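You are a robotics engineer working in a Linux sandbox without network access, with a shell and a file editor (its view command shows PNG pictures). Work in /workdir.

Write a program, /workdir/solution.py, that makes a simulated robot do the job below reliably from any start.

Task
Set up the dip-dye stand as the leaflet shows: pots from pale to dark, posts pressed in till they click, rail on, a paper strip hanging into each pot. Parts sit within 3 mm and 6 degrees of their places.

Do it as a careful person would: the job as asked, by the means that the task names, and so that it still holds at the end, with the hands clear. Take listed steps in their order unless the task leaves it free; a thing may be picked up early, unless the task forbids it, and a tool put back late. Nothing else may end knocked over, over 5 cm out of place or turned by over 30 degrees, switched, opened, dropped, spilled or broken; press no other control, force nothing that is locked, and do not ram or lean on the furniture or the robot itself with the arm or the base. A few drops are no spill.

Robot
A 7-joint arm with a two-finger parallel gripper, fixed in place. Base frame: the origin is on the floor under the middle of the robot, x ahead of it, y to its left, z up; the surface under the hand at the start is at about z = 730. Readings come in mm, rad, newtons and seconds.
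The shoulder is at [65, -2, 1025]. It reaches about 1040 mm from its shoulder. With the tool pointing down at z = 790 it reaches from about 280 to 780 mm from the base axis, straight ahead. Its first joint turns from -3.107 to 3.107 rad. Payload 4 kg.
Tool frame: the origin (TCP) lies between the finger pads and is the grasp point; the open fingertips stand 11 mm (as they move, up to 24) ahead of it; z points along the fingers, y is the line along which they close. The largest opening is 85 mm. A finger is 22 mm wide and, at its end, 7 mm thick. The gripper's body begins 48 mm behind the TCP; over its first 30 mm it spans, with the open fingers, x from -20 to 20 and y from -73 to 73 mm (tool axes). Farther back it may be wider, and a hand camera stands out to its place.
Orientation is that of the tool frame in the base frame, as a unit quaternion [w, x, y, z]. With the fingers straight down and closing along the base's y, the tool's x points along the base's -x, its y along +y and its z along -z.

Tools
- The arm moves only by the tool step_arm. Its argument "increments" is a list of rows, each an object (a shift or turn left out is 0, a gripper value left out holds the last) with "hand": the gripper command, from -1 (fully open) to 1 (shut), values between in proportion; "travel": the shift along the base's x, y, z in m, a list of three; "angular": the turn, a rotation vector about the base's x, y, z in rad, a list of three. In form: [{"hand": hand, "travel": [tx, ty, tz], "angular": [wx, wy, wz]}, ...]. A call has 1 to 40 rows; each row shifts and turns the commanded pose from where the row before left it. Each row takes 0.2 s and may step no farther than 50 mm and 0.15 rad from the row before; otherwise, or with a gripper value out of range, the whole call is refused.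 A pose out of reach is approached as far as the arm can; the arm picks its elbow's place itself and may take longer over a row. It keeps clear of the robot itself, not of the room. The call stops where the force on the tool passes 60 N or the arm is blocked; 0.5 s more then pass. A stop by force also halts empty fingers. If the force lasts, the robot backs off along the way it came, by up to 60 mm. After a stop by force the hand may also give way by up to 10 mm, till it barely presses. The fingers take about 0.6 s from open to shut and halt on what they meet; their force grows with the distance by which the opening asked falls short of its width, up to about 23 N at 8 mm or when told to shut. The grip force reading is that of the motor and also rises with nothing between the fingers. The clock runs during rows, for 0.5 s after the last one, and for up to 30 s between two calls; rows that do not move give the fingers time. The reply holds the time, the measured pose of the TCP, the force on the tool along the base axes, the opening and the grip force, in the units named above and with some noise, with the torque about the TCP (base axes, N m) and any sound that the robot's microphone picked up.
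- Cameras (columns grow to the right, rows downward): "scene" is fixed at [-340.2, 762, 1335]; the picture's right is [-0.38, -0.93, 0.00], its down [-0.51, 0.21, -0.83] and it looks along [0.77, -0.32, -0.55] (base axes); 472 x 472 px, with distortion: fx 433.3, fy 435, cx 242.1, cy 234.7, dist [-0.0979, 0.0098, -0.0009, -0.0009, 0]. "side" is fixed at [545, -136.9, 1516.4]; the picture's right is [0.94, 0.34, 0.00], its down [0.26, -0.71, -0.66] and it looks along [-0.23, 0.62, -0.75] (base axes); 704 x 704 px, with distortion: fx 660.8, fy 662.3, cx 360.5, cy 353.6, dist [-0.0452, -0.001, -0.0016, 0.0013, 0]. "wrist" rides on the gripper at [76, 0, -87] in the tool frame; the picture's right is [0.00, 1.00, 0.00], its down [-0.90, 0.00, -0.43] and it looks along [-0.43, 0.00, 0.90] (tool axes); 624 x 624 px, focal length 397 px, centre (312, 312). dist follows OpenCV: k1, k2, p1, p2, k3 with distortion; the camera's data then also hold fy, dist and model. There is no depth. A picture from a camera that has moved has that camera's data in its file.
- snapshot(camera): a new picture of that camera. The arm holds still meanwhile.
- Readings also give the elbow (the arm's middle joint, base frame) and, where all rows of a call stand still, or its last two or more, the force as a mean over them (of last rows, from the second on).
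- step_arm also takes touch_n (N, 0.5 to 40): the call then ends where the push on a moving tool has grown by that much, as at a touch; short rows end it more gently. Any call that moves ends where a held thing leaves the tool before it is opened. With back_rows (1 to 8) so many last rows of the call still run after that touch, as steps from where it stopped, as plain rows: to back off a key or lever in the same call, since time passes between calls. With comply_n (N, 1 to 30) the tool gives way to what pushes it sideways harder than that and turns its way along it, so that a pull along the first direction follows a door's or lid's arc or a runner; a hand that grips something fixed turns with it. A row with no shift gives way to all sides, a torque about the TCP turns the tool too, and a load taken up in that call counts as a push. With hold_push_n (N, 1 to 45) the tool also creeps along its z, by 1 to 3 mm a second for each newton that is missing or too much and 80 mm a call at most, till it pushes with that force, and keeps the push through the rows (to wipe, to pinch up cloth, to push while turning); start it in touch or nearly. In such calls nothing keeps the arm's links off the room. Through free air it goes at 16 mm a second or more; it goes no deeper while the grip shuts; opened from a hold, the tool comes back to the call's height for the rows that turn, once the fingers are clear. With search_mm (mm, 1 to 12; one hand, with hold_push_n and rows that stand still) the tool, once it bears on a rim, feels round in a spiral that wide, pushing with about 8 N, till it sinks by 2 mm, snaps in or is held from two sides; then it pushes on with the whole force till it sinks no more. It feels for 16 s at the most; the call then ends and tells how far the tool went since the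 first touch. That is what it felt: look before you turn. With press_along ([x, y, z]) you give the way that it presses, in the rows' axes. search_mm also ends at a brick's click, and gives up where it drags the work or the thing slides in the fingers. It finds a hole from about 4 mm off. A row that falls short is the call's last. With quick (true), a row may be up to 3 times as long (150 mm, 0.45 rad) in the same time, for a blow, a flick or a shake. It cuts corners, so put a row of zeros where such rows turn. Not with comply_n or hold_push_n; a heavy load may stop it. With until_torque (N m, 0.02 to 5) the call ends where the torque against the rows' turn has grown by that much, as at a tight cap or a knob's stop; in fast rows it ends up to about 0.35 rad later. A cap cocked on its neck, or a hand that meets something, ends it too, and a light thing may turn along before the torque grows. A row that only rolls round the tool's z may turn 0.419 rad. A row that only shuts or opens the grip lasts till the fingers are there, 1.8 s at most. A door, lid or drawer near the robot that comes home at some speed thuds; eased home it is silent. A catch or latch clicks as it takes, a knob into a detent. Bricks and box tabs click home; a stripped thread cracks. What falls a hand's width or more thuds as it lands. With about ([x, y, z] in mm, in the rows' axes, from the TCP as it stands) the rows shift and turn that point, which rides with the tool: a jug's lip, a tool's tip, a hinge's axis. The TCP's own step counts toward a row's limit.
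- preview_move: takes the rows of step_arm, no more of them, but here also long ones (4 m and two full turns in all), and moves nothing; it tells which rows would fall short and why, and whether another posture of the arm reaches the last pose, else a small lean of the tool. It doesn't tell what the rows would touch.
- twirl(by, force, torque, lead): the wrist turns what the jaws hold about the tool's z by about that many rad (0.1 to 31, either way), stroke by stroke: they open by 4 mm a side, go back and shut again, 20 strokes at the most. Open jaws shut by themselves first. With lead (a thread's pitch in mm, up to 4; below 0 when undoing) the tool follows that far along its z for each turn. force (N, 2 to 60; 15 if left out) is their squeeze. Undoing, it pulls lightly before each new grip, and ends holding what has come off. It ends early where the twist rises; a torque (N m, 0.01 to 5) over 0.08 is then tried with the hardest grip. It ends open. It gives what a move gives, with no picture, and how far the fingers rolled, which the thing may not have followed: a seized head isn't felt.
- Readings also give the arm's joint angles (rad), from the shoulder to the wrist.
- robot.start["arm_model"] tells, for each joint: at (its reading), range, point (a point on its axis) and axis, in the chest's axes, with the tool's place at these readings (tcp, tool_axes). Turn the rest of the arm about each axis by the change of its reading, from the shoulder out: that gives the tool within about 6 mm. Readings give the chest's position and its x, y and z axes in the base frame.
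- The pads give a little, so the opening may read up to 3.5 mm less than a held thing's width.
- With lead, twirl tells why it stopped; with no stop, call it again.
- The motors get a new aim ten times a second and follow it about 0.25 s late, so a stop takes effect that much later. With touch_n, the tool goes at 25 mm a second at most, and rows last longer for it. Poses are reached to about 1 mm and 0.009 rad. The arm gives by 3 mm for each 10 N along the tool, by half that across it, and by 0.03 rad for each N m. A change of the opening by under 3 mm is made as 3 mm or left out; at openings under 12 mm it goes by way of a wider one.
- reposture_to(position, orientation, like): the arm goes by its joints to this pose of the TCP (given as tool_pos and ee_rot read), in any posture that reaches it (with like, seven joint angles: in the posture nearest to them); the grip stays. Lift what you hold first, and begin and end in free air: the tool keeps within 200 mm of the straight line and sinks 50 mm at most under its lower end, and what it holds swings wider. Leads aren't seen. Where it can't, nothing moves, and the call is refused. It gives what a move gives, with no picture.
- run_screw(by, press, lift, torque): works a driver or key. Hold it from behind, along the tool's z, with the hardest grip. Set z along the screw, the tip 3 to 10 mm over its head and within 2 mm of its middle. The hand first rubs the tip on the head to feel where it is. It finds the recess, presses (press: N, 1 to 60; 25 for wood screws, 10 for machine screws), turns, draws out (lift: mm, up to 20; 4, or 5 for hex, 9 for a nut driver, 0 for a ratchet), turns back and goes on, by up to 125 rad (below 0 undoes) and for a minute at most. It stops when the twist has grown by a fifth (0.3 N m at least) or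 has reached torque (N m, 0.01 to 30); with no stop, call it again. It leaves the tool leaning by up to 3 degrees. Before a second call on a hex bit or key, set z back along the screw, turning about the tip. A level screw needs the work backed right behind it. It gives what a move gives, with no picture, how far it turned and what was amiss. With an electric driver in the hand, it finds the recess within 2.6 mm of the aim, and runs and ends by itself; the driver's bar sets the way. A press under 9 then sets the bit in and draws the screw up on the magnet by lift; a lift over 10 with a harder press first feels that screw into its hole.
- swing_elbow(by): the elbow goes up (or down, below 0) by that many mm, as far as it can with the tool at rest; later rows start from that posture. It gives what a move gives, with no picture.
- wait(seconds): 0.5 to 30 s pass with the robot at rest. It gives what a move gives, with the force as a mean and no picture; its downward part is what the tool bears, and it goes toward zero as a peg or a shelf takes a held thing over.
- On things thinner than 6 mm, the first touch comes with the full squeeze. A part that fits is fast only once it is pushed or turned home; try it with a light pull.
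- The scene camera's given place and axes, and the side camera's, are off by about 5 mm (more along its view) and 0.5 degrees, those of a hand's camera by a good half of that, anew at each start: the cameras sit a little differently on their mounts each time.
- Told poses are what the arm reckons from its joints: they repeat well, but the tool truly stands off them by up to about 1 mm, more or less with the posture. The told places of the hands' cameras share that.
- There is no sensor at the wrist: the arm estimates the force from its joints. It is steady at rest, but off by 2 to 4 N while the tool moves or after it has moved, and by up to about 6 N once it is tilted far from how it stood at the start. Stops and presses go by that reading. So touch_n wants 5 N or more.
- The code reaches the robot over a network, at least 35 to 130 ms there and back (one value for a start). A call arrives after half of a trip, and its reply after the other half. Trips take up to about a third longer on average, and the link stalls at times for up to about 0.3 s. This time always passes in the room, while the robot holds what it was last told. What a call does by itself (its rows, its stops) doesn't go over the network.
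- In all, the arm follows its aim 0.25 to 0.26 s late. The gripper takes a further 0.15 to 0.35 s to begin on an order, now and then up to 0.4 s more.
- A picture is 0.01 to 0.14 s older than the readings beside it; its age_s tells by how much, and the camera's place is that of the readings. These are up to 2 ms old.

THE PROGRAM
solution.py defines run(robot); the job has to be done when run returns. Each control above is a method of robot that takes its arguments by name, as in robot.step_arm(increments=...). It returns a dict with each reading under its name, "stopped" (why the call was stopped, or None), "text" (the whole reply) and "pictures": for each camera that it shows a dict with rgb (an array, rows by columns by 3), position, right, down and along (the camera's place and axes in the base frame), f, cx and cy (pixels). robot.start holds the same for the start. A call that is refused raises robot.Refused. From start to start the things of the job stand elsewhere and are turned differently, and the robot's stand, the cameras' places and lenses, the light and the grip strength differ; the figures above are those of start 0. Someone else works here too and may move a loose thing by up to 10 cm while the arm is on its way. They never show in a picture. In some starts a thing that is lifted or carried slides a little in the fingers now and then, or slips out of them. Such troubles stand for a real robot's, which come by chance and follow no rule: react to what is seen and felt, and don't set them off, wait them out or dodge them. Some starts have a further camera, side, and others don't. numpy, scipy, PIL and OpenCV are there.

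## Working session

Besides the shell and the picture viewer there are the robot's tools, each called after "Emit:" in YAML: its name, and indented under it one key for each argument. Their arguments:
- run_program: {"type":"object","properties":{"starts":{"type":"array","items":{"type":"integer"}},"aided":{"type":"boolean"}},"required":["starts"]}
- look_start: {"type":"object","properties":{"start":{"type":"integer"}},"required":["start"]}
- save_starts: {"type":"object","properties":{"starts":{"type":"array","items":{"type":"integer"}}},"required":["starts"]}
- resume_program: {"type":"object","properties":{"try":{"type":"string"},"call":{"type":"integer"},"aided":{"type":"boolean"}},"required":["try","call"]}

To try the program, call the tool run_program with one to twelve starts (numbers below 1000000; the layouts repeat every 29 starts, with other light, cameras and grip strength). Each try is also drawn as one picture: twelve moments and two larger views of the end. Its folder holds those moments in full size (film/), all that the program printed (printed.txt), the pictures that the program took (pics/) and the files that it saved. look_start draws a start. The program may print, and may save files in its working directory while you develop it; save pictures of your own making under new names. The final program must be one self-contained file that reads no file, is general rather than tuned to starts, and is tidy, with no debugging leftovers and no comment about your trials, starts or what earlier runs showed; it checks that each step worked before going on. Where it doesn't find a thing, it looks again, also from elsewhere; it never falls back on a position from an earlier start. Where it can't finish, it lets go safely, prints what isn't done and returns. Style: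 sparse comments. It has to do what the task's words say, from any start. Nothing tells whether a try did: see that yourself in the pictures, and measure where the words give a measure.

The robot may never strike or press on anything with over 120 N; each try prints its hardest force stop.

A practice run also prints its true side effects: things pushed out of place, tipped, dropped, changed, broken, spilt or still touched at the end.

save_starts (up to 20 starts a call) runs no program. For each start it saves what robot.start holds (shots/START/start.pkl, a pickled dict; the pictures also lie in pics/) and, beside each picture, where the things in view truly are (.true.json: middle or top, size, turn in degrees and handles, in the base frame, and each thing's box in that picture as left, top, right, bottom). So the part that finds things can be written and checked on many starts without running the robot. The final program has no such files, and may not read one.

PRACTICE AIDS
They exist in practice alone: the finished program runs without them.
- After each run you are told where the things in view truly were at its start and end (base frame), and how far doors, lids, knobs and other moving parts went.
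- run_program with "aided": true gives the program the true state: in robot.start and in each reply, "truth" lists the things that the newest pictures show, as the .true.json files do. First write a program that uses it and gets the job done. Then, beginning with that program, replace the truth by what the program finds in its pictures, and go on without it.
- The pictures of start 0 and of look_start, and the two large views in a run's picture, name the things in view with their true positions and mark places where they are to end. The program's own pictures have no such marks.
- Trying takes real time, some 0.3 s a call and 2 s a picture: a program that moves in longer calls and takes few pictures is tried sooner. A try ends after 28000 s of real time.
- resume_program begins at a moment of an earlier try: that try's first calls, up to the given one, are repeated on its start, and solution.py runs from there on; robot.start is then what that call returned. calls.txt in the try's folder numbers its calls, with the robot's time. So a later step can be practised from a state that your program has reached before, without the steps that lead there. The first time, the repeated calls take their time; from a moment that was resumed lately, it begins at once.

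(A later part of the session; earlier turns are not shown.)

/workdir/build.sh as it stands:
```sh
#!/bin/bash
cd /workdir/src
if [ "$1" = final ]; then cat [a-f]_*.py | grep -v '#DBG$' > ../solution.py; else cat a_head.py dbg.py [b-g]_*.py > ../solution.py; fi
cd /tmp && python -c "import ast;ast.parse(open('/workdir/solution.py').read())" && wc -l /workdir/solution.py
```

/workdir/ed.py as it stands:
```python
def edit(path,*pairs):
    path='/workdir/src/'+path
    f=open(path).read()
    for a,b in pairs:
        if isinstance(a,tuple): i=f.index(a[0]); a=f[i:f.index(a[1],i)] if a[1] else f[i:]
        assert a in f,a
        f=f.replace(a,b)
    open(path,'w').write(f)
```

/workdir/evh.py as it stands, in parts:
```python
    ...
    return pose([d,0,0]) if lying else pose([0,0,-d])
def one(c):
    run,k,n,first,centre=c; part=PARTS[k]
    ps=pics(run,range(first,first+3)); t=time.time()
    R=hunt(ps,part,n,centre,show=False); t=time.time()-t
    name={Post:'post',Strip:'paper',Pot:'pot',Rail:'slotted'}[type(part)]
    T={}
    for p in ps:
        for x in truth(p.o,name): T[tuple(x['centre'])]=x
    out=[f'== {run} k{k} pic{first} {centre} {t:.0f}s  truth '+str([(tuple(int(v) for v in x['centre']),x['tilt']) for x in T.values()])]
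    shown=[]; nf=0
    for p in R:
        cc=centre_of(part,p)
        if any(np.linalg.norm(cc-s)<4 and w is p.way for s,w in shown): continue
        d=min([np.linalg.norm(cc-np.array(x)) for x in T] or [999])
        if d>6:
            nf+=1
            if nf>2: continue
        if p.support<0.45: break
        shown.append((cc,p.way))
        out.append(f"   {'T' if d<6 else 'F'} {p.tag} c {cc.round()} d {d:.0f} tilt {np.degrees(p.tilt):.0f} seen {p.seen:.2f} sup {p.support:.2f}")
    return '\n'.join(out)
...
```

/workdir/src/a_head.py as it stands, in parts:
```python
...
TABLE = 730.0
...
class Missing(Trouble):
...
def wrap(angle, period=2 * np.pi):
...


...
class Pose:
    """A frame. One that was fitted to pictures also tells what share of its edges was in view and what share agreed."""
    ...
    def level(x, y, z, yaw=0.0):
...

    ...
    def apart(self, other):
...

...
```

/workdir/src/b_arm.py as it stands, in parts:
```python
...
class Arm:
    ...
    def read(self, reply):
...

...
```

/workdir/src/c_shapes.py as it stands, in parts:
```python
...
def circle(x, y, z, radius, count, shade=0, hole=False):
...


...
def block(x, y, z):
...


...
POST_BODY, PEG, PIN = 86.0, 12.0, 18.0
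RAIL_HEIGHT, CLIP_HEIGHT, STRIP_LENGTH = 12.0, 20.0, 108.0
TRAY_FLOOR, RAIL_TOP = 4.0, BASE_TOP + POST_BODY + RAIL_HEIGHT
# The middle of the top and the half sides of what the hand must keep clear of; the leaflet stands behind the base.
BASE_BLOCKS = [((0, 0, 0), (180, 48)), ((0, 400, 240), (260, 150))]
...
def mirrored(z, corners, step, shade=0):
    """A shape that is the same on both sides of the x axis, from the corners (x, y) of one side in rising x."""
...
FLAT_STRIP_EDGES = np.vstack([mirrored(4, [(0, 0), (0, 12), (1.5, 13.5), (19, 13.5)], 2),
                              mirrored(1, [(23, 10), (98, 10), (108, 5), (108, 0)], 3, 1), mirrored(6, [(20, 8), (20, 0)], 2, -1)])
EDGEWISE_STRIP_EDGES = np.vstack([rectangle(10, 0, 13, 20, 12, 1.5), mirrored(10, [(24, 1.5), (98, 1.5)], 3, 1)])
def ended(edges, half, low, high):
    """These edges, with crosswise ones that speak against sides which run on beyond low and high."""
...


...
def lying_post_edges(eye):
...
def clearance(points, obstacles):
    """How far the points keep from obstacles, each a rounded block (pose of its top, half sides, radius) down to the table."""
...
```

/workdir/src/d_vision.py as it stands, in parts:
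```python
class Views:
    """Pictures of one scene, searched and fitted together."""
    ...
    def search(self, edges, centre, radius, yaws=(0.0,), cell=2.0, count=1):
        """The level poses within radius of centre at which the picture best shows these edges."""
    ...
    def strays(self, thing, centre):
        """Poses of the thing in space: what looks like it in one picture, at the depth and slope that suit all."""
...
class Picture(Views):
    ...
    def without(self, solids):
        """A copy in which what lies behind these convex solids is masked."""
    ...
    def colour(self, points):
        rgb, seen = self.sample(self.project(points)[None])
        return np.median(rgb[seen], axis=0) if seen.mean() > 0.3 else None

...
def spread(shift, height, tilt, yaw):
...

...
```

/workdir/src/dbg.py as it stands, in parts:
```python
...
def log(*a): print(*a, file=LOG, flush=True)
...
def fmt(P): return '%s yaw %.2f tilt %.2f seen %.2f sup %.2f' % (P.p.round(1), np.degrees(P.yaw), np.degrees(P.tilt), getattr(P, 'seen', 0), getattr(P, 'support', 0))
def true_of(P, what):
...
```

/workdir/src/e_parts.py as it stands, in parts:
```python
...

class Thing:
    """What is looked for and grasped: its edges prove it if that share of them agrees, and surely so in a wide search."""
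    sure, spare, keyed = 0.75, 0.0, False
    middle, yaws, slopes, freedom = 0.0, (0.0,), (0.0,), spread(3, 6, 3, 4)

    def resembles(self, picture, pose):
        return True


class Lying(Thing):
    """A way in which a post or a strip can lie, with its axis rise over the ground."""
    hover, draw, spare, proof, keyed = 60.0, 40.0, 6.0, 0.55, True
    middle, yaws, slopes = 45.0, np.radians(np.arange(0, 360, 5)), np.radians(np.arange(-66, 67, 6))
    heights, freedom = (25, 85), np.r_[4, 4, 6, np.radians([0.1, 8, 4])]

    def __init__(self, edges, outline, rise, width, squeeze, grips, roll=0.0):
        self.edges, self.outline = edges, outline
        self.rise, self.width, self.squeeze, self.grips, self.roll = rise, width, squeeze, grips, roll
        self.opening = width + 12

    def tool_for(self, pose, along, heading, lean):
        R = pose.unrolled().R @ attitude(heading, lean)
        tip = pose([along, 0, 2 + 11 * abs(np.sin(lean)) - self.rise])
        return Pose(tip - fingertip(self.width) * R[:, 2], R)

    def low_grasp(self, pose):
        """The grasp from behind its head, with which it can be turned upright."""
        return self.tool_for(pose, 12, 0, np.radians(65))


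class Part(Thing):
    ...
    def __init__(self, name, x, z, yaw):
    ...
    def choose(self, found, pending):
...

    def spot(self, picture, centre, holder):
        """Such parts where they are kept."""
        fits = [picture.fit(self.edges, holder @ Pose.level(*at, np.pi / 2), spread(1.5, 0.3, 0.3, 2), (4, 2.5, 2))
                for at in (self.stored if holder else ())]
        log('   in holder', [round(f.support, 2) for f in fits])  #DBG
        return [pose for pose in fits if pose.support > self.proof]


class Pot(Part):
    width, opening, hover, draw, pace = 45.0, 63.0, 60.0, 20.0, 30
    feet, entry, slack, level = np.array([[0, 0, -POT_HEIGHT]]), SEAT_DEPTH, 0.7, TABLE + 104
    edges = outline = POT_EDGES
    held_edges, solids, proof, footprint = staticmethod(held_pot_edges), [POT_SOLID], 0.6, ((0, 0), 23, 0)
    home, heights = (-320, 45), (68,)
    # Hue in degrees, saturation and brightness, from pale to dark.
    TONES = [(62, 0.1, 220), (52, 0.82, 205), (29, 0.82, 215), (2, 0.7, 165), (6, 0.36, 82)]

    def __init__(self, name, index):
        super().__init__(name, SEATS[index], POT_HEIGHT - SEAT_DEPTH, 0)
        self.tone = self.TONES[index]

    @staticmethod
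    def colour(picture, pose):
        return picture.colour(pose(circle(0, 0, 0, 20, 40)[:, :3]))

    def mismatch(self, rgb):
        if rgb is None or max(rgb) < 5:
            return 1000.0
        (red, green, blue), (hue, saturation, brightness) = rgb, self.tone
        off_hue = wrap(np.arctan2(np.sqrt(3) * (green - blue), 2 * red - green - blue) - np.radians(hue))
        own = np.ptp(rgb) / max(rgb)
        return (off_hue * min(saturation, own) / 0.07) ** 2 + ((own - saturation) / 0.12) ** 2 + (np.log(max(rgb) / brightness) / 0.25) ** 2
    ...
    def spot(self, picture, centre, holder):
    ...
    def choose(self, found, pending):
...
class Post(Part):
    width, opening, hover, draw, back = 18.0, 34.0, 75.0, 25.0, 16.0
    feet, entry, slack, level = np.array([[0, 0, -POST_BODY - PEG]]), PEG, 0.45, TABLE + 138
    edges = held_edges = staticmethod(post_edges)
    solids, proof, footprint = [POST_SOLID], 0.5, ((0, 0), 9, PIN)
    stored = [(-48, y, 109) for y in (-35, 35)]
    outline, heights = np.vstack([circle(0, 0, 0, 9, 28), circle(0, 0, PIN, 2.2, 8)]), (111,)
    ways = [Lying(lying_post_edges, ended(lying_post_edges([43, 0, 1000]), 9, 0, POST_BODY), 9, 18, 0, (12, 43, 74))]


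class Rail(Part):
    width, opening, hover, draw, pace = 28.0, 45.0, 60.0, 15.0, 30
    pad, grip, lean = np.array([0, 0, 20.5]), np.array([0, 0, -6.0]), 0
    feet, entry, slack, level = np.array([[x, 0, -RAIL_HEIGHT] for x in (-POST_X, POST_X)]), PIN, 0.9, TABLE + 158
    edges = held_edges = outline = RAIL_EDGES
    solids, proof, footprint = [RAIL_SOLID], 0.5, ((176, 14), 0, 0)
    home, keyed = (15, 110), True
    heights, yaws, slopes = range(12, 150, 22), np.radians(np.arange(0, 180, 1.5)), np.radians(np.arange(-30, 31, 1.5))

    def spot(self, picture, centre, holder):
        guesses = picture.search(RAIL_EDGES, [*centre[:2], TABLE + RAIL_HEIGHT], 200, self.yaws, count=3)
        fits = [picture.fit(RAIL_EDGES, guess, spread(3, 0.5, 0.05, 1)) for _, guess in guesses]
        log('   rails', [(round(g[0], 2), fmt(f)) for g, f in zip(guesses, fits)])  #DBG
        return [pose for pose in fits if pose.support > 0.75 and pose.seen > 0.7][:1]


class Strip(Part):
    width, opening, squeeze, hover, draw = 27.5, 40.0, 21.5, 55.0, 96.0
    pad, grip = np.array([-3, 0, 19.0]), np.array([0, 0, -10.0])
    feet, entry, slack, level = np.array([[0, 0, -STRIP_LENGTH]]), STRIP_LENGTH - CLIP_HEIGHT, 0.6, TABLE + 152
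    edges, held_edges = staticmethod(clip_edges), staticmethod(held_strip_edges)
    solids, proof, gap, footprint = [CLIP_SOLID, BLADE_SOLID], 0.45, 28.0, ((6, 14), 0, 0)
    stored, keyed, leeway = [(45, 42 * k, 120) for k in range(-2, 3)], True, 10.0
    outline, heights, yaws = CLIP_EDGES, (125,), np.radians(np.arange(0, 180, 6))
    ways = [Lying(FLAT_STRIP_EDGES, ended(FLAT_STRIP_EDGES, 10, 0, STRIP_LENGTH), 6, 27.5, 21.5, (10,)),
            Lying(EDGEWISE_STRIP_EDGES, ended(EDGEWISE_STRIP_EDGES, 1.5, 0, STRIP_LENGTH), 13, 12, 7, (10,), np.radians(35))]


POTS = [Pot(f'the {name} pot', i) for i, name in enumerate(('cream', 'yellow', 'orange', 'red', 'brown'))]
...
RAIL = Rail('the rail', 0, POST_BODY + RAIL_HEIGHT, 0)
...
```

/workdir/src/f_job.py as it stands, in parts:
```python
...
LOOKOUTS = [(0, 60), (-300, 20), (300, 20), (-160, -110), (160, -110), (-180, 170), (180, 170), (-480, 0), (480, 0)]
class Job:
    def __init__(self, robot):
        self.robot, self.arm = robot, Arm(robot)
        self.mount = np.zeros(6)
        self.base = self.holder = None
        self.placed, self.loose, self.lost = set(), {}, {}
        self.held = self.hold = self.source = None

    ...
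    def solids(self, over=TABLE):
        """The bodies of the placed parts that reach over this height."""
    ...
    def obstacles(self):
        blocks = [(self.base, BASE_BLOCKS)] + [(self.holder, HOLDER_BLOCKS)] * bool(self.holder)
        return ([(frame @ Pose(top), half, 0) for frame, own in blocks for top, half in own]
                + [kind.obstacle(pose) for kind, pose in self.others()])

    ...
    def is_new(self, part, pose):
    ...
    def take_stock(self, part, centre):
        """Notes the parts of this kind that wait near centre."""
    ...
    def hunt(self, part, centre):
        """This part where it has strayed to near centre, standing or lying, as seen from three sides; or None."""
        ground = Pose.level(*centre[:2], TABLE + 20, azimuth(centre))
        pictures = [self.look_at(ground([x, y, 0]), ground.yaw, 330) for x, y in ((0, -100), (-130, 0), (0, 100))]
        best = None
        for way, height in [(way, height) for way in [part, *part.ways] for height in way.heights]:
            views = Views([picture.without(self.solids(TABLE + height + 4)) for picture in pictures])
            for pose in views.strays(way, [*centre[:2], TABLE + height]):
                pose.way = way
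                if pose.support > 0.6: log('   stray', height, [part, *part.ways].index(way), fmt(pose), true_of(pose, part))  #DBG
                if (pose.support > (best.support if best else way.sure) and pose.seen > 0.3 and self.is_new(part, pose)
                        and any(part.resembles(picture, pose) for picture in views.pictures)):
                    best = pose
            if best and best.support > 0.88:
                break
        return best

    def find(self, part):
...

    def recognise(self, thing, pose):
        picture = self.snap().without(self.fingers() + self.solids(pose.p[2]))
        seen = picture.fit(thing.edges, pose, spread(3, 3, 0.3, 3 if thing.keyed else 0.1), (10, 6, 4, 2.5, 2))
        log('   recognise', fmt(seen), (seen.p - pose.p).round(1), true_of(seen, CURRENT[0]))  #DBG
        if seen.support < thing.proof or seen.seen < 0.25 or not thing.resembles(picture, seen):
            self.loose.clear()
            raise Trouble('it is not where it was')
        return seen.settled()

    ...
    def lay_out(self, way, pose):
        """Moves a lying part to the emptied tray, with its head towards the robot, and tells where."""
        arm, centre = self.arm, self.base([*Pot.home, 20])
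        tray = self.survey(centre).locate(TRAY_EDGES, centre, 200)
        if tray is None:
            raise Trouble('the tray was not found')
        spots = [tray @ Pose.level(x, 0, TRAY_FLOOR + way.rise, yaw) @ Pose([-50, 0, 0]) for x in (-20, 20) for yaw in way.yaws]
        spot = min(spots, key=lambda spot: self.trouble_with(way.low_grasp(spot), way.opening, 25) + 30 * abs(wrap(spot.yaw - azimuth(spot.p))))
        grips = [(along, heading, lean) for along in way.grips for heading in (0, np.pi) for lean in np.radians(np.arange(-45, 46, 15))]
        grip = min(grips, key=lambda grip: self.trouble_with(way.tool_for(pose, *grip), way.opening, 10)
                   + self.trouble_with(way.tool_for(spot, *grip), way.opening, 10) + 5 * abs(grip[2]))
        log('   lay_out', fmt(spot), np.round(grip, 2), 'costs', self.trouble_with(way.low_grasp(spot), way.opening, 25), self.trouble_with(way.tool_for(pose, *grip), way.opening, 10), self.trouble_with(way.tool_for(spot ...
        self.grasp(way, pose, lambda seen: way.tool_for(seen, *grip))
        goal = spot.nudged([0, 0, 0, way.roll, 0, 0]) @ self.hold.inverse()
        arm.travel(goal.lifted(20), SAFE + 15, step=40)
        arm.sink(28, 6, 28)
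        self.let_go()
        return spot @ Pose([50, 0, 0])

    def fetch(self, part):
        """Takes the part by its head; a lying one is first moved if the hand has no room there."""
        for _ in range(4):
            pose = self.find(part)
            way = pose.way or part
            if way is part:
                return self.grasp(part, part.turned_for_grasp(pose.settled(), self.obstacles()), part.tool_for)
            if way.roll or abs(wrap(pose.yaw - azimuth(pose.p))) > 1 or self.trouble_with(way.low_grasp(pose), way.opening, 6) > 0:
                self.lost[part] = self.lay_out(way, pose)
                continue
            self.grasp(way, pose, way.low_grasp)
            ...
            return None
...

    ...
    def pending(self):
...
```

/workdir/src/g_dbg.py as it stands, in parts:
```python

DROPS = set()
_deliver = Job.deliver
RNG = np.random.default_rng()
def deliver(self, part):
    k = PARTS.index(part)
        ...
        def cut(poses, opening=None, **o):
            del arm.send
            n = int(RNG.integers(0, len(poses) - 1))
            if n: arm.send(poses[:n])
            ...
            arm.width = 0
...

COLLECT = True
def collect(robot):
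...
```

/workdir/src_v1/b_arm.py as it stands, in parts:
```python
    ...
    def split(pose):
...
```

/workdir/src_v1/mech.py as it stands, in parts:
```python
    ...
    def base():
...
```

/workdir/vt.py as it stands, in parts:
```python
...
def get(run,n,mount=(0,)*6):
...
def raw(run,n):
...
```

View /workdir/pics/v1.png

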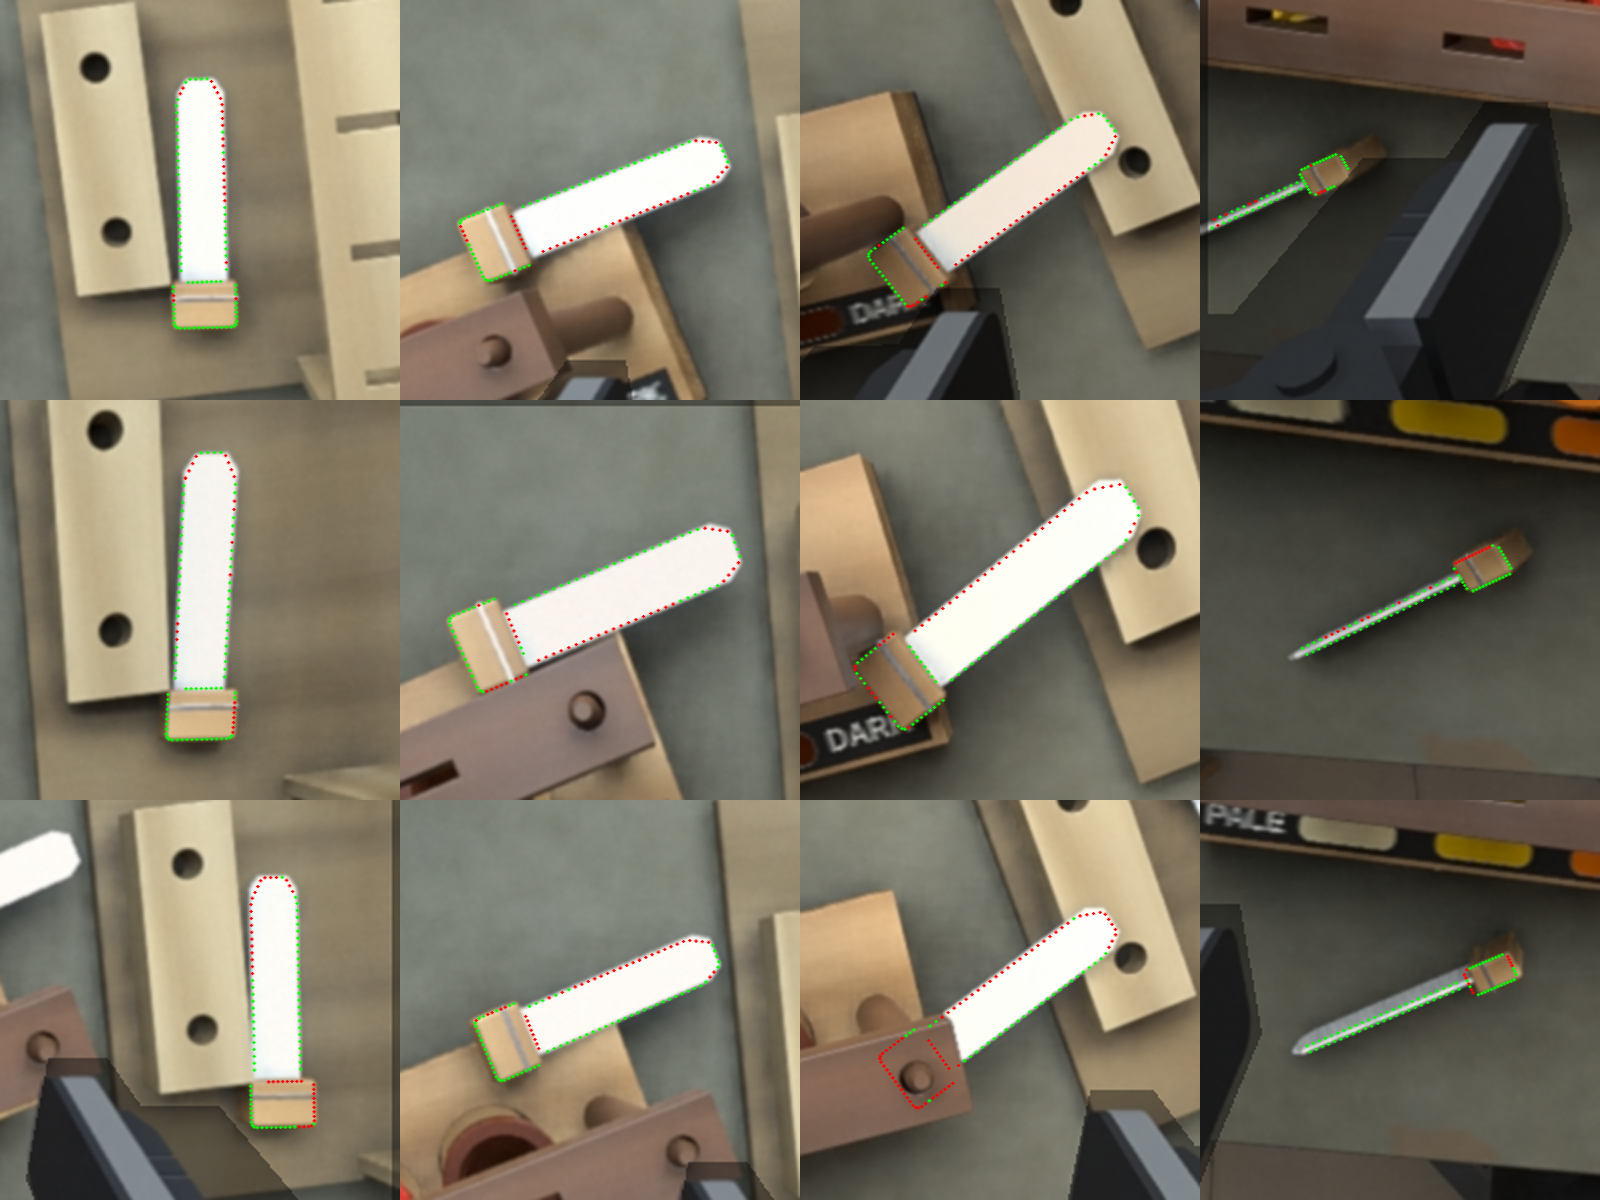

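```bash
cd /workdir; python - <<'E'
from ed import edit
edit('c_shapes.py',("mirrored(1, [(23, 10), (98, 10), (108, 5), (108, 0)], 3, 1), mirrored(6, [(20, 8), (20, 0)], 2, -1)","mirrored(1, [(23, 10.5), (102, 10.5), (108.3, 5.5), (108.3, 0)], 3, 1), mirrored(6, [(19.6, 8), (19.6, 0)], 2, -1)"))
E
python - <<'E'
s=open('/workdir/evh.py').read()
s=s.replace("""seen {p.seen:.2f} sup {p.support:.2f}")""","""seen {p.seen:.2f} sup {p.support:.2f} "+tones(part,p,ps))""")
s=s.replace("def one(c):","""def tones(part,p,ps):
    if isinstance(p.way,Lying): pts=block(np.arange(28,80,3.),(0,),(0 if isinstance(part,Post) else 1 if not p.way.roll else 10,))
    elif isinstance(part,Post): pts=circle(0,0,0,6.5,16)[:,:3]
    else: pts=block((-3,0,3),np.arange(-10,11,4.),(0,))
    o=''
    for q in ps:
        c=q.colour(p(pts))
        if c is not None:
            r,g,b=c; o+=' (%d %.2f %d)'%(np.degrees(np.arctan2(np.sqrt(3)*(g-b),2*r-g-b)),np.ptp(c)/c.max(),c.max())
    return o
def one(c):""")
open('/workdir/evh.py','w').write(s)
E
OMP_NUM_THREADS=1 OPENBLAS_NUM_THREADS=1 python evh.py '(5,6,8,9,10,11,12)' | cut -c1-150 | grep -v '^=='
```

```text
   T (0, 111) c [501. 244. 812.] d 2 tilt 0 seen 0.95 sup 0.92  (11 0.12 87) (23 0.13 102) (12 0.22 89)
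   F (1, 25) c [380. 309. 749.] d 152 tilt 24 seen 0.85 sup 0.62  (19 0.92 53) (20 0.89 65) (21 0.89 62)
   F (1, 25) c [356. 337. 741.] d 187 tilt 64 seen 0.80 sup 0.57  (20 0.90 54) (10 0.67 65) (-37 0.07 33)
   T (0, 111) c [565. 277. 799.] d 1 tilt 0 seen 1.00 sup 0.95  (21 0.21 129) (1 0.07 131) (18 0.27 118)
   F (0, 111) c [500. 243. 780.] d 31 tilt 1 seen 0.70 sup 0.54  (-3 0.09 83)
   T (1, 25) c [423. 254. 794.] d 2 tilt 49 seen 1.00 sup 0.77  (28 0.19 67) (26 0.19 63) (15 0.10 71)
   T (0, 111) c [468. 320. 799.] d 1 tilt 0 seen 0.85 sup 0.72  (23 0.05 76) (30 0.14 81)
   F (1, 25) c [276. 375. 759.] d 194 tilt 2 seen 0.78 sup 0.50  (21 0.84 45) (13 0.63 47)
   F (1, 25) c [294. 362. 754.] d 173 tilt 3 seen 0.85 sup 0.48  (23 0.90 43) (26 0.85 43) (25 0.86 45)
   T (1, 25) c [527. 355. 750.] d 3 tilt 17 seen 0.82 sup 0.89  (-134 0.06 111) (-144 0.09 110) (-144 0.07 107)
   T (1, 85) c [423. 254. 794.] d 2 tilt 49 seen 0.90 sup 0.81  (26 0.18 71) (25 0.17 66) (4 0.07 71)
   F (1, 25) c [425. 247. 785.] d 12 tilt 39 seen 0.90 sup 0.57  (26 0.19 70) (24 0.16 66) (-5 0.05 72)
   F (1, 25) c [427. 246. 790.] d 10 tilt 66 seen 0.90 sup 0.55  (28 0.22 71) (20 0.13 66) (-15 0.04 72)
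   T (1, 25) c [177. 422. 738.] d 1 tilt 1 seen 0.79 sup 0.85  (22 0.28 88) (17 0.18 85) (-21 0.06 115)
   F (1, 25) c [288. 440. 755.] d 113 tilt 3 seen 0.94 sup 0.59  (49 0.76 154) (50 0.78 152) (50 0.78 171)
   F (1, 25) c [266. 452. 752.] d 94 tilt 7 seen 0.98 sup 0.49  (71 0.14 161) (73 0.13 163) (71 0.13 181)
   T (0, 111) c [628. 284. 799.] d 1 tilt 0 seen 1.00 sup 0.80  (21 0.16 116) (-49 0.04 137) (18 0.22 120)
   F (1, 25) c [474. 328. 751.] d 166 tilt 24 seen 0.55 sup 0.51  (23 0.82 71) (19 0.49 76)
   F (1, 25) c [470. 331. 759.] d 168 tilt 23 seen 0.62 sup 0.47  (17 0.42 80) (20 0.51 73)
   T (1, 25) c [226. 618. 748.] d 2 tilt 8 seen 1.00 sup 0.92  (18 0.28 77) (18 0.30 77) (8 0.19 86)
   F (1, 25) c [301. 508. 755.] d 136 tilt 1 seen 0.82 sup 0.75  (55 0.16 155) (55 0.15 183) (69 0.08 110)
   F (0, 111) c [271. 518. 802.] d 124 tilt 1 seen 0.68 sup 0.53  (72 0.11 84)
   T (1, 25) c [223. 622. 751.] d 5 tilt 25 seen 1.00 sup 0.48  (19 0.31 74) (18 0.31 70) (13 0.24 76)
   T (0, 111) c [624. 284. 799.] d 1 tilt 0 seen 1.00 sup 0.95  (19 0.22 115) (-65 0.05 147) (17 0.25 134)
   F (1, 85) c [446. 314. 791.] d 180 tilt 9 seen 0.67 sup 0.52  (20 0.88 72) (68 0.07 82)
   F (1, 25) c [454. 305. 757.] d 176 tilt 3 seen 0.60 sup 0.49  (-151 0.11 128) (-151 0.10 134)
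   F (0, 125) c [426. 314. 824.] d 133 tilt 0 seen 0.36 sup 0.71  (-166 0.04 109)
   F (0, 125) c [243. 429. 793.] d 85 tilt 2 seen 1.00 sup 0.66  (176 0.03 72) (32 0.48 65) (47 0.83 97)
   F (0, 125) c [225. 451. 803.] d 110 tilt 1 seen 0.62 sup 0.80  (31 0.44 104) (47 0.27 105)
   T (0, 125) c [347. 377. 818.] d 2 tilt 2 seen 1.00 sup 0.74  (33 0.41 187) (32 0.37 187) (33 0.40 171)
   F (0, 125) c [285. 410. 818.] d 38 tilt 3 seen 1.00 sup 0.68  (49 0.27 117) (48 0.83 166) (27 0.96 75)
   T (0, 125) c [316. 394. 809.] d 5 tilt 1 seen 1.00 sup 0.65  (37 0.35 229) (37 0.31 227) (37 0.32 208)
   T (0, 125) c [315. 393. 811.] d 5 tilt 1 seen 1.00 sup 0.72  (37 0.38 155) (36 0.33 166) (35 0.33 182)
   F (0, 125) c [256. 415. 797.] d 66 tilt 2 seen 0.66 sup 0.68  (50 0.26 120) (67 0.12 42)
   F (0, 125) c [232. 430. 798.] d 94 tilt 1 seen 0.65 sup 0.66  (-175 0.03 68) (79 0.10 46)
   T (0, 125) c [347. 378. 817.] d 3 tilt 3 seen 0.91 sup 0.65  (33 0.42 171) (32 0.38 184) (33 0.40 199)
   T (1, 25) c [551. 210. 742.] d 0 tilt 4 seen 0.88 sup 0.97  (38 0.03 250) (35 0.03 251) (34 0.03 235)
   F (1, 25) c [566. 221. 741.] d 19 tilt 4 seen 0.99 sup 0.60  (40 0.03 250) (36 0.03 251) (38 0.04 235)
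   F (2, 25) c [556. 203. 734.] d 12 tilt 5 seen 0.89 sup 0.56  (33 0.03 249) (35 0.04 249) (36 0.03 231)
   F (0, 125) c [448. 291. 795.] d 91 tilt 0 seen 0.33 sup 0.92  (-178 0.05 77)
   T (1, 25) c [551. 210. 741.] d 2 tilt 4 seen 1.00 sup 0.87  (58 0.02 254) (35 0.03 247) (41 0.03 254)
   T (1, 25) c [505. 350. 753.] d 4 tilt 8 seen 0.93 sup 0.87  (61 0.01 254) (24 0.05 251) (35 0.03 254)
   T (0, 125) c [344. 376. 818.] d 4 tilt 1 seen 0.68 sup 0.84  (33 0.42 184) (33 0.44 176)
   F (1, 25) c [567. 222. 739.] d 20 tilt 4 seen 1.00 sup 0.60  (59 0.02 254) (36 0.03 247) (44 0.03 254)
   T (0, 111) c [577. 235. 799.] d 0 tilt 0 seen 1.00 sup 0.79  (10 0.13 88) (-89 0.06 97) (14 0.18 74)
   T (0, 111) c [627. 285. 799.] d 1 tilt 0 seen 0.85 sup 0.78  (-61 0.06 101) (18 0.21 102)
   F (1, 85) c [478. 305. 789.] d 121 tilt 5 seen 0.87 sup 0.48  (19 0.42 60) (11 0.59 69) (97 0.07 38)
   F (1, 25) c [479. 311. 758.] d 131 tilt 0 seen 0.93 sup 0.46  (-23 0.10 72) (-16 0.12 80) (-23 0.13 68)
   T (0, 111) c [577. 235. 799.] d 0 tilt 0 seen 0.67 sup 0.91  (9 0.16 93) (-31 0.07 88)
   T (0, 111) c [626. 286. 799.] d 1 tilt 0 seen 1.00 sup 0.71  (18 0.18 123) (-38 0.06 114) (17 0.26 97)
   F (1, 85) c [478. 307. 790.] d 123 tilt 5 seen 0.67 sup 0.45  (13 0.53 66) (101 0.05 66)
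   T (1, 25) c [326. 350. 747.] d 2 tilt 14 seen 0.78 sup 0.87  (22 0.34 88) (22 0.35 75)
   F (1, 25) c [447. 335. 750.] d 121 tilt 0 seen 0.85 sup 0.56  (23 0.89 59) (22 0.90 57) (22 0.88 59)
   F (1, 25) c [428. 348. 751.] d 101 tilt 7 seen 0.89 sup 0.52  (20 0.91 59) (20 0.91 57) (19 0.89 58)
   T (1, 25) c [326. 350. 749.] d 1 tilt 16 seen 0.76 sup 0.91  (20 0.29 96) (22 0.36 87)
   F (1, 25) c [449. 333. 755.] d 124 tilt 1 seen 0.96 sup 0.60  (23 0.88 64) (23 0.89 65) (22 0.89 60)
   F (1, 25) c [446. 335. 757.] d 120 tilt 4 seen 0.94 sup 0.57  (23 0.88 63) (24 0.90 64) (22 0.85 60)
   T (0, 125) c [544. 118. 794.] d 3 tilt 3 seen 0.51 sup 0.91  (30 0.38 186) (32 0.45 229)
   T (0, 125) c [572. 151. 794.] d 2 tilt 2 seen 0.64 sup 0.85  (30 0.34 196) (32 0.43 239)
   T (0, 125) c [602. 186. 796.] d 3 tilt 3 seen 0.65 sup 0.74  (34 0.29 222) (44 0.32 254)
   T (1, 25) c [542. 161. 744.] d 2 tilt 5 seen 0.81 sup 0.71  (38 0.29 163) (178 0.03 237) (-145 0.00 254)
   F (0, 125) c [344. 280. 775.] d 234 tilt 1 seen 0.68 sup 0.54  (5 0.99 94) (48 0.19 57)
   F (0, 125) c [403. 219. 793.] d 160 tilt 0 seen 0.99 sup 0.53  (14 0.91 37) (52 0.05 61) (55 0.13 116)
   T (0, 125) c [600. 185. 792.] d 4 tilt 0 seen 0.35 sup 1.00  (34 0.33 230)
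   F (0, 125) c [573. 153. 790.] d 6 tilt 0 seen 0.32 sup 1.00  (31 0.38 201)
   T (1, 25) c [542. 161. 743.] d 1 tilt 4 seen 0.87 sup 0.74  (155 0.02 224) (164 0.02 254) (158 0.01 254)
   T (1, 25) c [439. 223. 759.] d 1 tilt 6 seen 0.79 sup 0.69  (31 0.12 244) (60 0.04 254) (59 0.02 254)
   F (0, 125) c [615. 207. 802.] d 16 tilt 1 seen 0.35 sup 0.53  (30 0.62 81)
   T (0, 125) c [599. 182. 797.] d 2 tilt 2 seen 0.65 sup 0.86  (33 0.33 244) (33 0.41 252)
   F (0, 125) c [630. 214. 792.] d 6 tilt 3 seen 0.65 sup 0.80  (34 0.29 249) (38 0.35 254)
   T (1, 25) c [440. 223. 759.] d 0 tilt 7 seen 0.68 sup 0.77  (50 0.07 248) (60 0.03 254)
   F (0, 125) c [396. 249. 797.] d 61 tilt 2 seen 0.67 sup 0.58  (16 0.94 43) (51 0.16 80)
   T (1, 25) c [541. 161. 744.] d 2 tilt 3 seen 1.00 sup 0.47  (38 0.32 200) (120 0.02 243) (82 0.01 254)
   T (2, 25) c [160. 366. 741.] d 3 tilt 1 seen 0.91 sup 0.84  (46 0.01 173) (98 0.02 200) (102 0.02 212)
   F (0, 125) c [472. 254. 784.] d 19 tilt 1 seen 0.38 sup 0.55  (38 0.24 95)
   F (1, 25) c [435. 223. 754.] d 7 tilt 53 seen 0.36 sup 0.53  (50 0.07 245) (22 0.32 130) (23 0.36 90)
   T (1, 25) c [541. 162. 743.] d 1 tilt 5 seen 0.89 sup 0.73  (94 0.03 236) (69 0.02 254) (69 0.03 254)
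   T (1, 25) c [429. 233. 765.] d 1 tilt 31 seen 0.86 sup 0.68  (33 0.11 248) (59 0.06 254) (59 0.06 254)
   T (1, 25) c [440. 212. 767.] d 2 tilt 25 seen 0.82 sup 0.66  (130 0.02 218) (136 0.02 237) (133 0.02 236)
   F (2, 25) c [494. 234. 745.] d 61 tilt 1 seen 1.00 sup 0.54  (41 0.26 201) (41 0.27 221) (41 0.26 216)
   F (1, 25) c [532. 144. 740.] d 19 tilt 5 seen 0.79 sup 0.52  (119 0.02 233) (124 0.02 252) (72 0.03 254)
```

```bash
cd /workdir; python - <<'E'
from ed import edit
edit('e_parts.py',
(('class Thing:','class Lying'),'''class Thing:
    """What is looked for and grasped.

    Its edges prove it if that share of them agrees. At its skin points it has its tone: hue in degrees,
    saturation and brightness. A wide search looks for its outline at these yaws and slopes.
    """
    spare, keyed = 0.0, False
    middle, yaws, slopes, freedom = 0.0, (0.0,), (0.0,), spread(3, 6, 3, 4)

    def colour(self, picture, pose):
        return picture.colour(pose(self.skin))

    def mismatch(self, rgb):
        (red, green, blue), (hue, saturation, brightness) = rgb, self.tone
        off_hue = wrap(np.arctan2(np.sqrt(3) * (green - blue), 2 * red - green - blue) - np.radians(hue))
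        own = np.ptp(rgb) / max(rgb)
        return (off_hue * min(saturation, own) / 0.07) ** 2 + ((own - saturation) / 0.12) ** 2 + (np.log(max(rgb) / brightness) / 0.25) ** 2

    def resembles(self, picture, pose):
        return True

    def credit(self, pictures, pose):
        """How well these pictures bear out a pose that was fitted to them."""
        colours = [self.colour(picture, pose) for picture in pictures if self.resembles(picture, pose)]
        mismatches = [self.mismatch(rgb) for rgb in colours if rgb is not None]
        return pose.support - 0.02 * np.median(mismatches or 100) - 0.4 * max(0.65 - pose.seen, 0)


'''),
(("    def __init__(self, edges, outline, rise","        self.rise, self.width"),'''    def __init__(self, edges, outline, tone, rise, width, squeeze, grips, roll=0.0):
        self.edges, self.outline, self.tone = edges, outline, tone
        self.skin = block(range(28, 80, 3), (0,), (10 if roll else 0,))
'''),
(("    @staticmethod\n    def colour(picture, pose):\n        return picture.colour(pose(circle","    def spot(self, picture, centre, holder):\n        found = []"),'''    def resembles(self, picture, pose):
        rgb = self.colour(picture, pose)
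        log('   resembles', rgb, rgb is not None and [round(pot.mismatch(rgb)) for pot in POTS])  #DBG
        return rgb is not None and self.mismatch(rgb) < min(pot.mismatch(rgb) for pot in POTS) + 10

'''),
("""    home, heights = (-320, 45), (68,)
    # Hue in degrees, saturation and brightness, from pale to dark.
""","""    home, heights, skin = (-320, 45), (68,), circle(0, 0, 0, 20, 40)[:, :3]
"""),
("""    ways = [Lying(lying_post_edges, ended(lying_post_edges([43, 0, 1000]), 9, 0, POST_BODY), 9,""","""    tone, skin = (18, 0.2, 95), circle(0, 0, 0, 6.5, 16)[:, :3]
    ways = [Lying(lying_post_edges, ended(lying_post_edges([43, 0, 1000]), 9, 0, POST_BODY), tone, 9,"""),
("""    home, keyed = (15, 110), True
    heights, yaws, slopes = range(12, 150, 22),""","""    home, keyed, tone, skin = (15, 110), True, (14, 0.3, 125), block(range(-150, 151, 10), (-9, 9), (0,))
    heights, yaws, slopes = (25, 75),"""),
("""    ways = [Lying(FLAT_STRIP_EDGES, ended(FLAT_STRIP_EDGES, 10, 0, STRIP_LENGTH), 6,""","""    tone, skin = (33, 0.38, 195), block((-3, 0, 3), range(-10, 11, 4), (0,))
    ways = [Lying(FLAT_STRIP_EDGES, ended(FLAT_STRIP_EDGES, 10, 0, STRIP_LENGTH), (50, 0.03, 235), 6,"""),
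("0, STRIP_LENGTH), 13, 12, 7, (10,), np.radians(35))","0, STRIP_LENGTH), (50, 0.03, 200), 13, 12, 7, (10,), np.radians(35))"),
)
edit('d_vision.py',("return np.median(rgb[seen], axis=0) if","return np.median(rgb[seen], axis=0) + 1 if"))
edit('f_job.py',
("self.placed, self.loose, self.lost = set(), {}, {}","self.placed, self.loose, self.lost, self.tried = set(), {}, {}, []"),
("""        return ([(frame @ Pose(top), half, 0) for frame, own in blocks for top, half in own]
""","""        return ([(frame @ Pose(top), half, 0) for frame, own in blocks for top, half in own]
"""),
(("        best = None\n        for way, height","    def recognise"),'''        best, top = None, 0.58
        for way, height in [(way, height) for way in [part, *part.ways] for height in way.heights]:
            views = Views([picture.without(self.solids(TABLE + height + 4)) for picture in pictures])
            for pose in views.strays(way, [*centre[:2], TABLE + height]):
                pose.way = way
                credit = way.credit(views.pictures, pose) - 0.1 * sum(pose.apart(other) < 6 for other in self.tried)
                free = way is part or clearance(pose(way.skin * [1, 1, 0]), self.obstacles()) > -1
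                if credit > 0.5: log('   stray', height, [part, *part.ways].index(way), fmt(pose), round(credit, 2), free, true_of(pose, part))  #DBG
                if credit > top and free and self.is_new(part, pose):
                    best, top = pose, credit
            if top > 0.8:
                break
        self.tried += [best] * bool(best)
        return best

    def waiting(self, part):
        loose = self.loose.get(type(part), [])
        pose = part.choose(loose, self.pending())
        if pose:
            loose.remove(pose)
        return pose

    def searches(self, part):
        """What one way after the other of looking for this part turns up."""
        if part in self.lost:
            yield self.hunt(part, self.lost[part].p)
        yield self.waiting(part)
        for lookout in [part.home, *LOOKOUTS]:
            self.take_stock(part, self.base([*lookout, 20]))
            yield self.waiting(part)
            if part.stored and self.holder:
                break
        for lookout in LOOKOUTS:
            yield self.hunt(part, self.base([*lookout, 20]))
        raise Missing('it was not found')

'''),
("pose = self.find(part)","pose = next(filter(None, self.searches(part)))"),
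("np.radians(np.arange(-45, 46, 15))","np.radians(np.arange(-60, 61, 10))"),
)
E
grep -n "BASE_BLOCKS\|HOLDER_BLOCKS" src/*; cat > v3.py <<'E'
from st import *
import re
for run in ('021_start38','021_start43','021_start45','021_start48'):
    L=open(f'runs/{run}/log.txt').read().split('\n')
    for i,l in enumerate(L):
        if 'recognise [' in l and 'slotted' in l:
            n=int([x for x in L[:i] if 'PIC' in x][-1].split()[1]); p=raw(run,n)
            m=re.search(r'\[(.*?)\] yaw (\S+)',l); P=Pose.level(*map(float,m.group(1).split()),np.radians(float(m.group(2))))
            r,g,b=c=RAIL.colour(p,P); print(run,n,' (%d %.2f %d)'%(np.degrees(np.arctan2(np.sqrt(3)*(g-b),2*r-g-b)),np.ptp(c)/c.max(),c.max()))
E
python v3.py
```

```text
src/c_shapes.py:62:BASE_BLOCKS = [((0, 0, 0), (180, 48)), ((0, 400, 240), (260, 150))]
src/c_shapes.py:63:HOLDER_BLOCKS = [((0, 0, 6), (80, 115)), ((-48, 0, 24), (20, 60)), ((45, 0, 100), (22, 110)), ((45, 0, 120), (14, 90))]
src/f_job.py:34:        blocks = [(self.base, BASE_BLOCKS)] + [(self.holder, HOLDER_BLOCKS)] * bool(self.holder)
021_start38 44  (15 0.20 109)
021_start38 45  (13 0.17 89)
021_start38 53  (13 0.18 113)
021_start38 54  (10 0.17 92)
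021_start38 63  (12 0.18 111)
021_start38 64  (11 0.14 85)
021_start43 44  (17 0.23 104)
021_start43 45  (16 0.22 80)
021_start43 53  (16 0.22 108)
021_start43 54  (15 0.21 80)
021_start43 62  (14 0.20 102)
021_start43 63  (12 0.15 83)
021_start45 47  (19 0.23 115)
021_start45 48  (17 0.22 82)
021_start48 44  (20 0.28 118)
021_start48 45  (19 0.23 100)
```

```bash
cd /workdir; python - <<'E'
from ed import edit
edit('e_parts.py',("(14, 0.3, 125)","(16, 0.2, 105)"))
edit('c_shapes.py',("BASE_BLOCKS = [((0, 0, 0), (180, 48)), ((0, 400, 240), (260, 150))]","BASE_BLOCKS = [((0, 0, 0), (180, 48)), ((0, 400, 240), (260, 150)), ((0, 0, -34), (2000, 2000))]"),
("what the hand must keep clear of; the leaflet stands behind the base.","what the hand must keep clear of: base, leaflet and table; the holder's pieces."))
edit('f_job.py',("clearance(pose(way.skin * [1, 1, 0]), self.obstacles()) > -1","clearance(pose(way.skin), [(self.base, BASE_BLOCKS[0][1], 0)]) > 0"))
f=open('src/g_dbg.py').read()
f=f[:f.index('COLLECT = True')]
f=f.replace("DROPS = set()","RNG = np.random.default_rng()\nDROPS = {int(RNG.integers(5, 7)), int(RNG.integers(8, 13))}")
f=f.replace("n = int(RNG.integers(0, len(poses) - 1))","n = int(RNG.uniform() ** 1.5 * (len(poses) - 1))")
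open('src/g_dbg.py','w').write(f)
E
cat src/g_dbg.py; ./build.sh; cat summ.sh
```

```text
RNG = np.random.default_rng()
DROPS = {int(RNG.integers(5, 7)), int(RNG.integers(8, 13))}
_deliver = Job.deliver
RNG = np.random.default_rng()
def deliver(self, part):
    k = PARTS.index(part)
    if k in DROPS:
        DROPS.discard(k)
        arm = self.arm
        def cut(poses, opening=None, **o):
            del arm.send
            n = int(RNG.uniform() ** 1.5 * (len(poses) - 1))
            if n: arm.send(poses[:n])
            arm.send(poses[n:n + 3], part.opening + 5)
            arm.fingers(part.opening + 5)
            log('DROPPED', part.name, n, len(poses), self.base.inverse()(arm.tool.p).round())
            arm.width = 0
            raise Trouble('dropped')
        arm.send = cut
    return _deliver(self, part)
Job.deliver = deliver


1304 /workdir/solution.py
#!/bin/bash
# usage: summ.sh RUNDIR pattern
grep -E "${2:-PART|TROUBLE|slid|caught|heard|stopped in}" $1/log.txt | sed 's/ q \[.*\] t / t /; s/ err \[.* F / F /; s/np.float64//g'| cut -c1-${3:-200}
```

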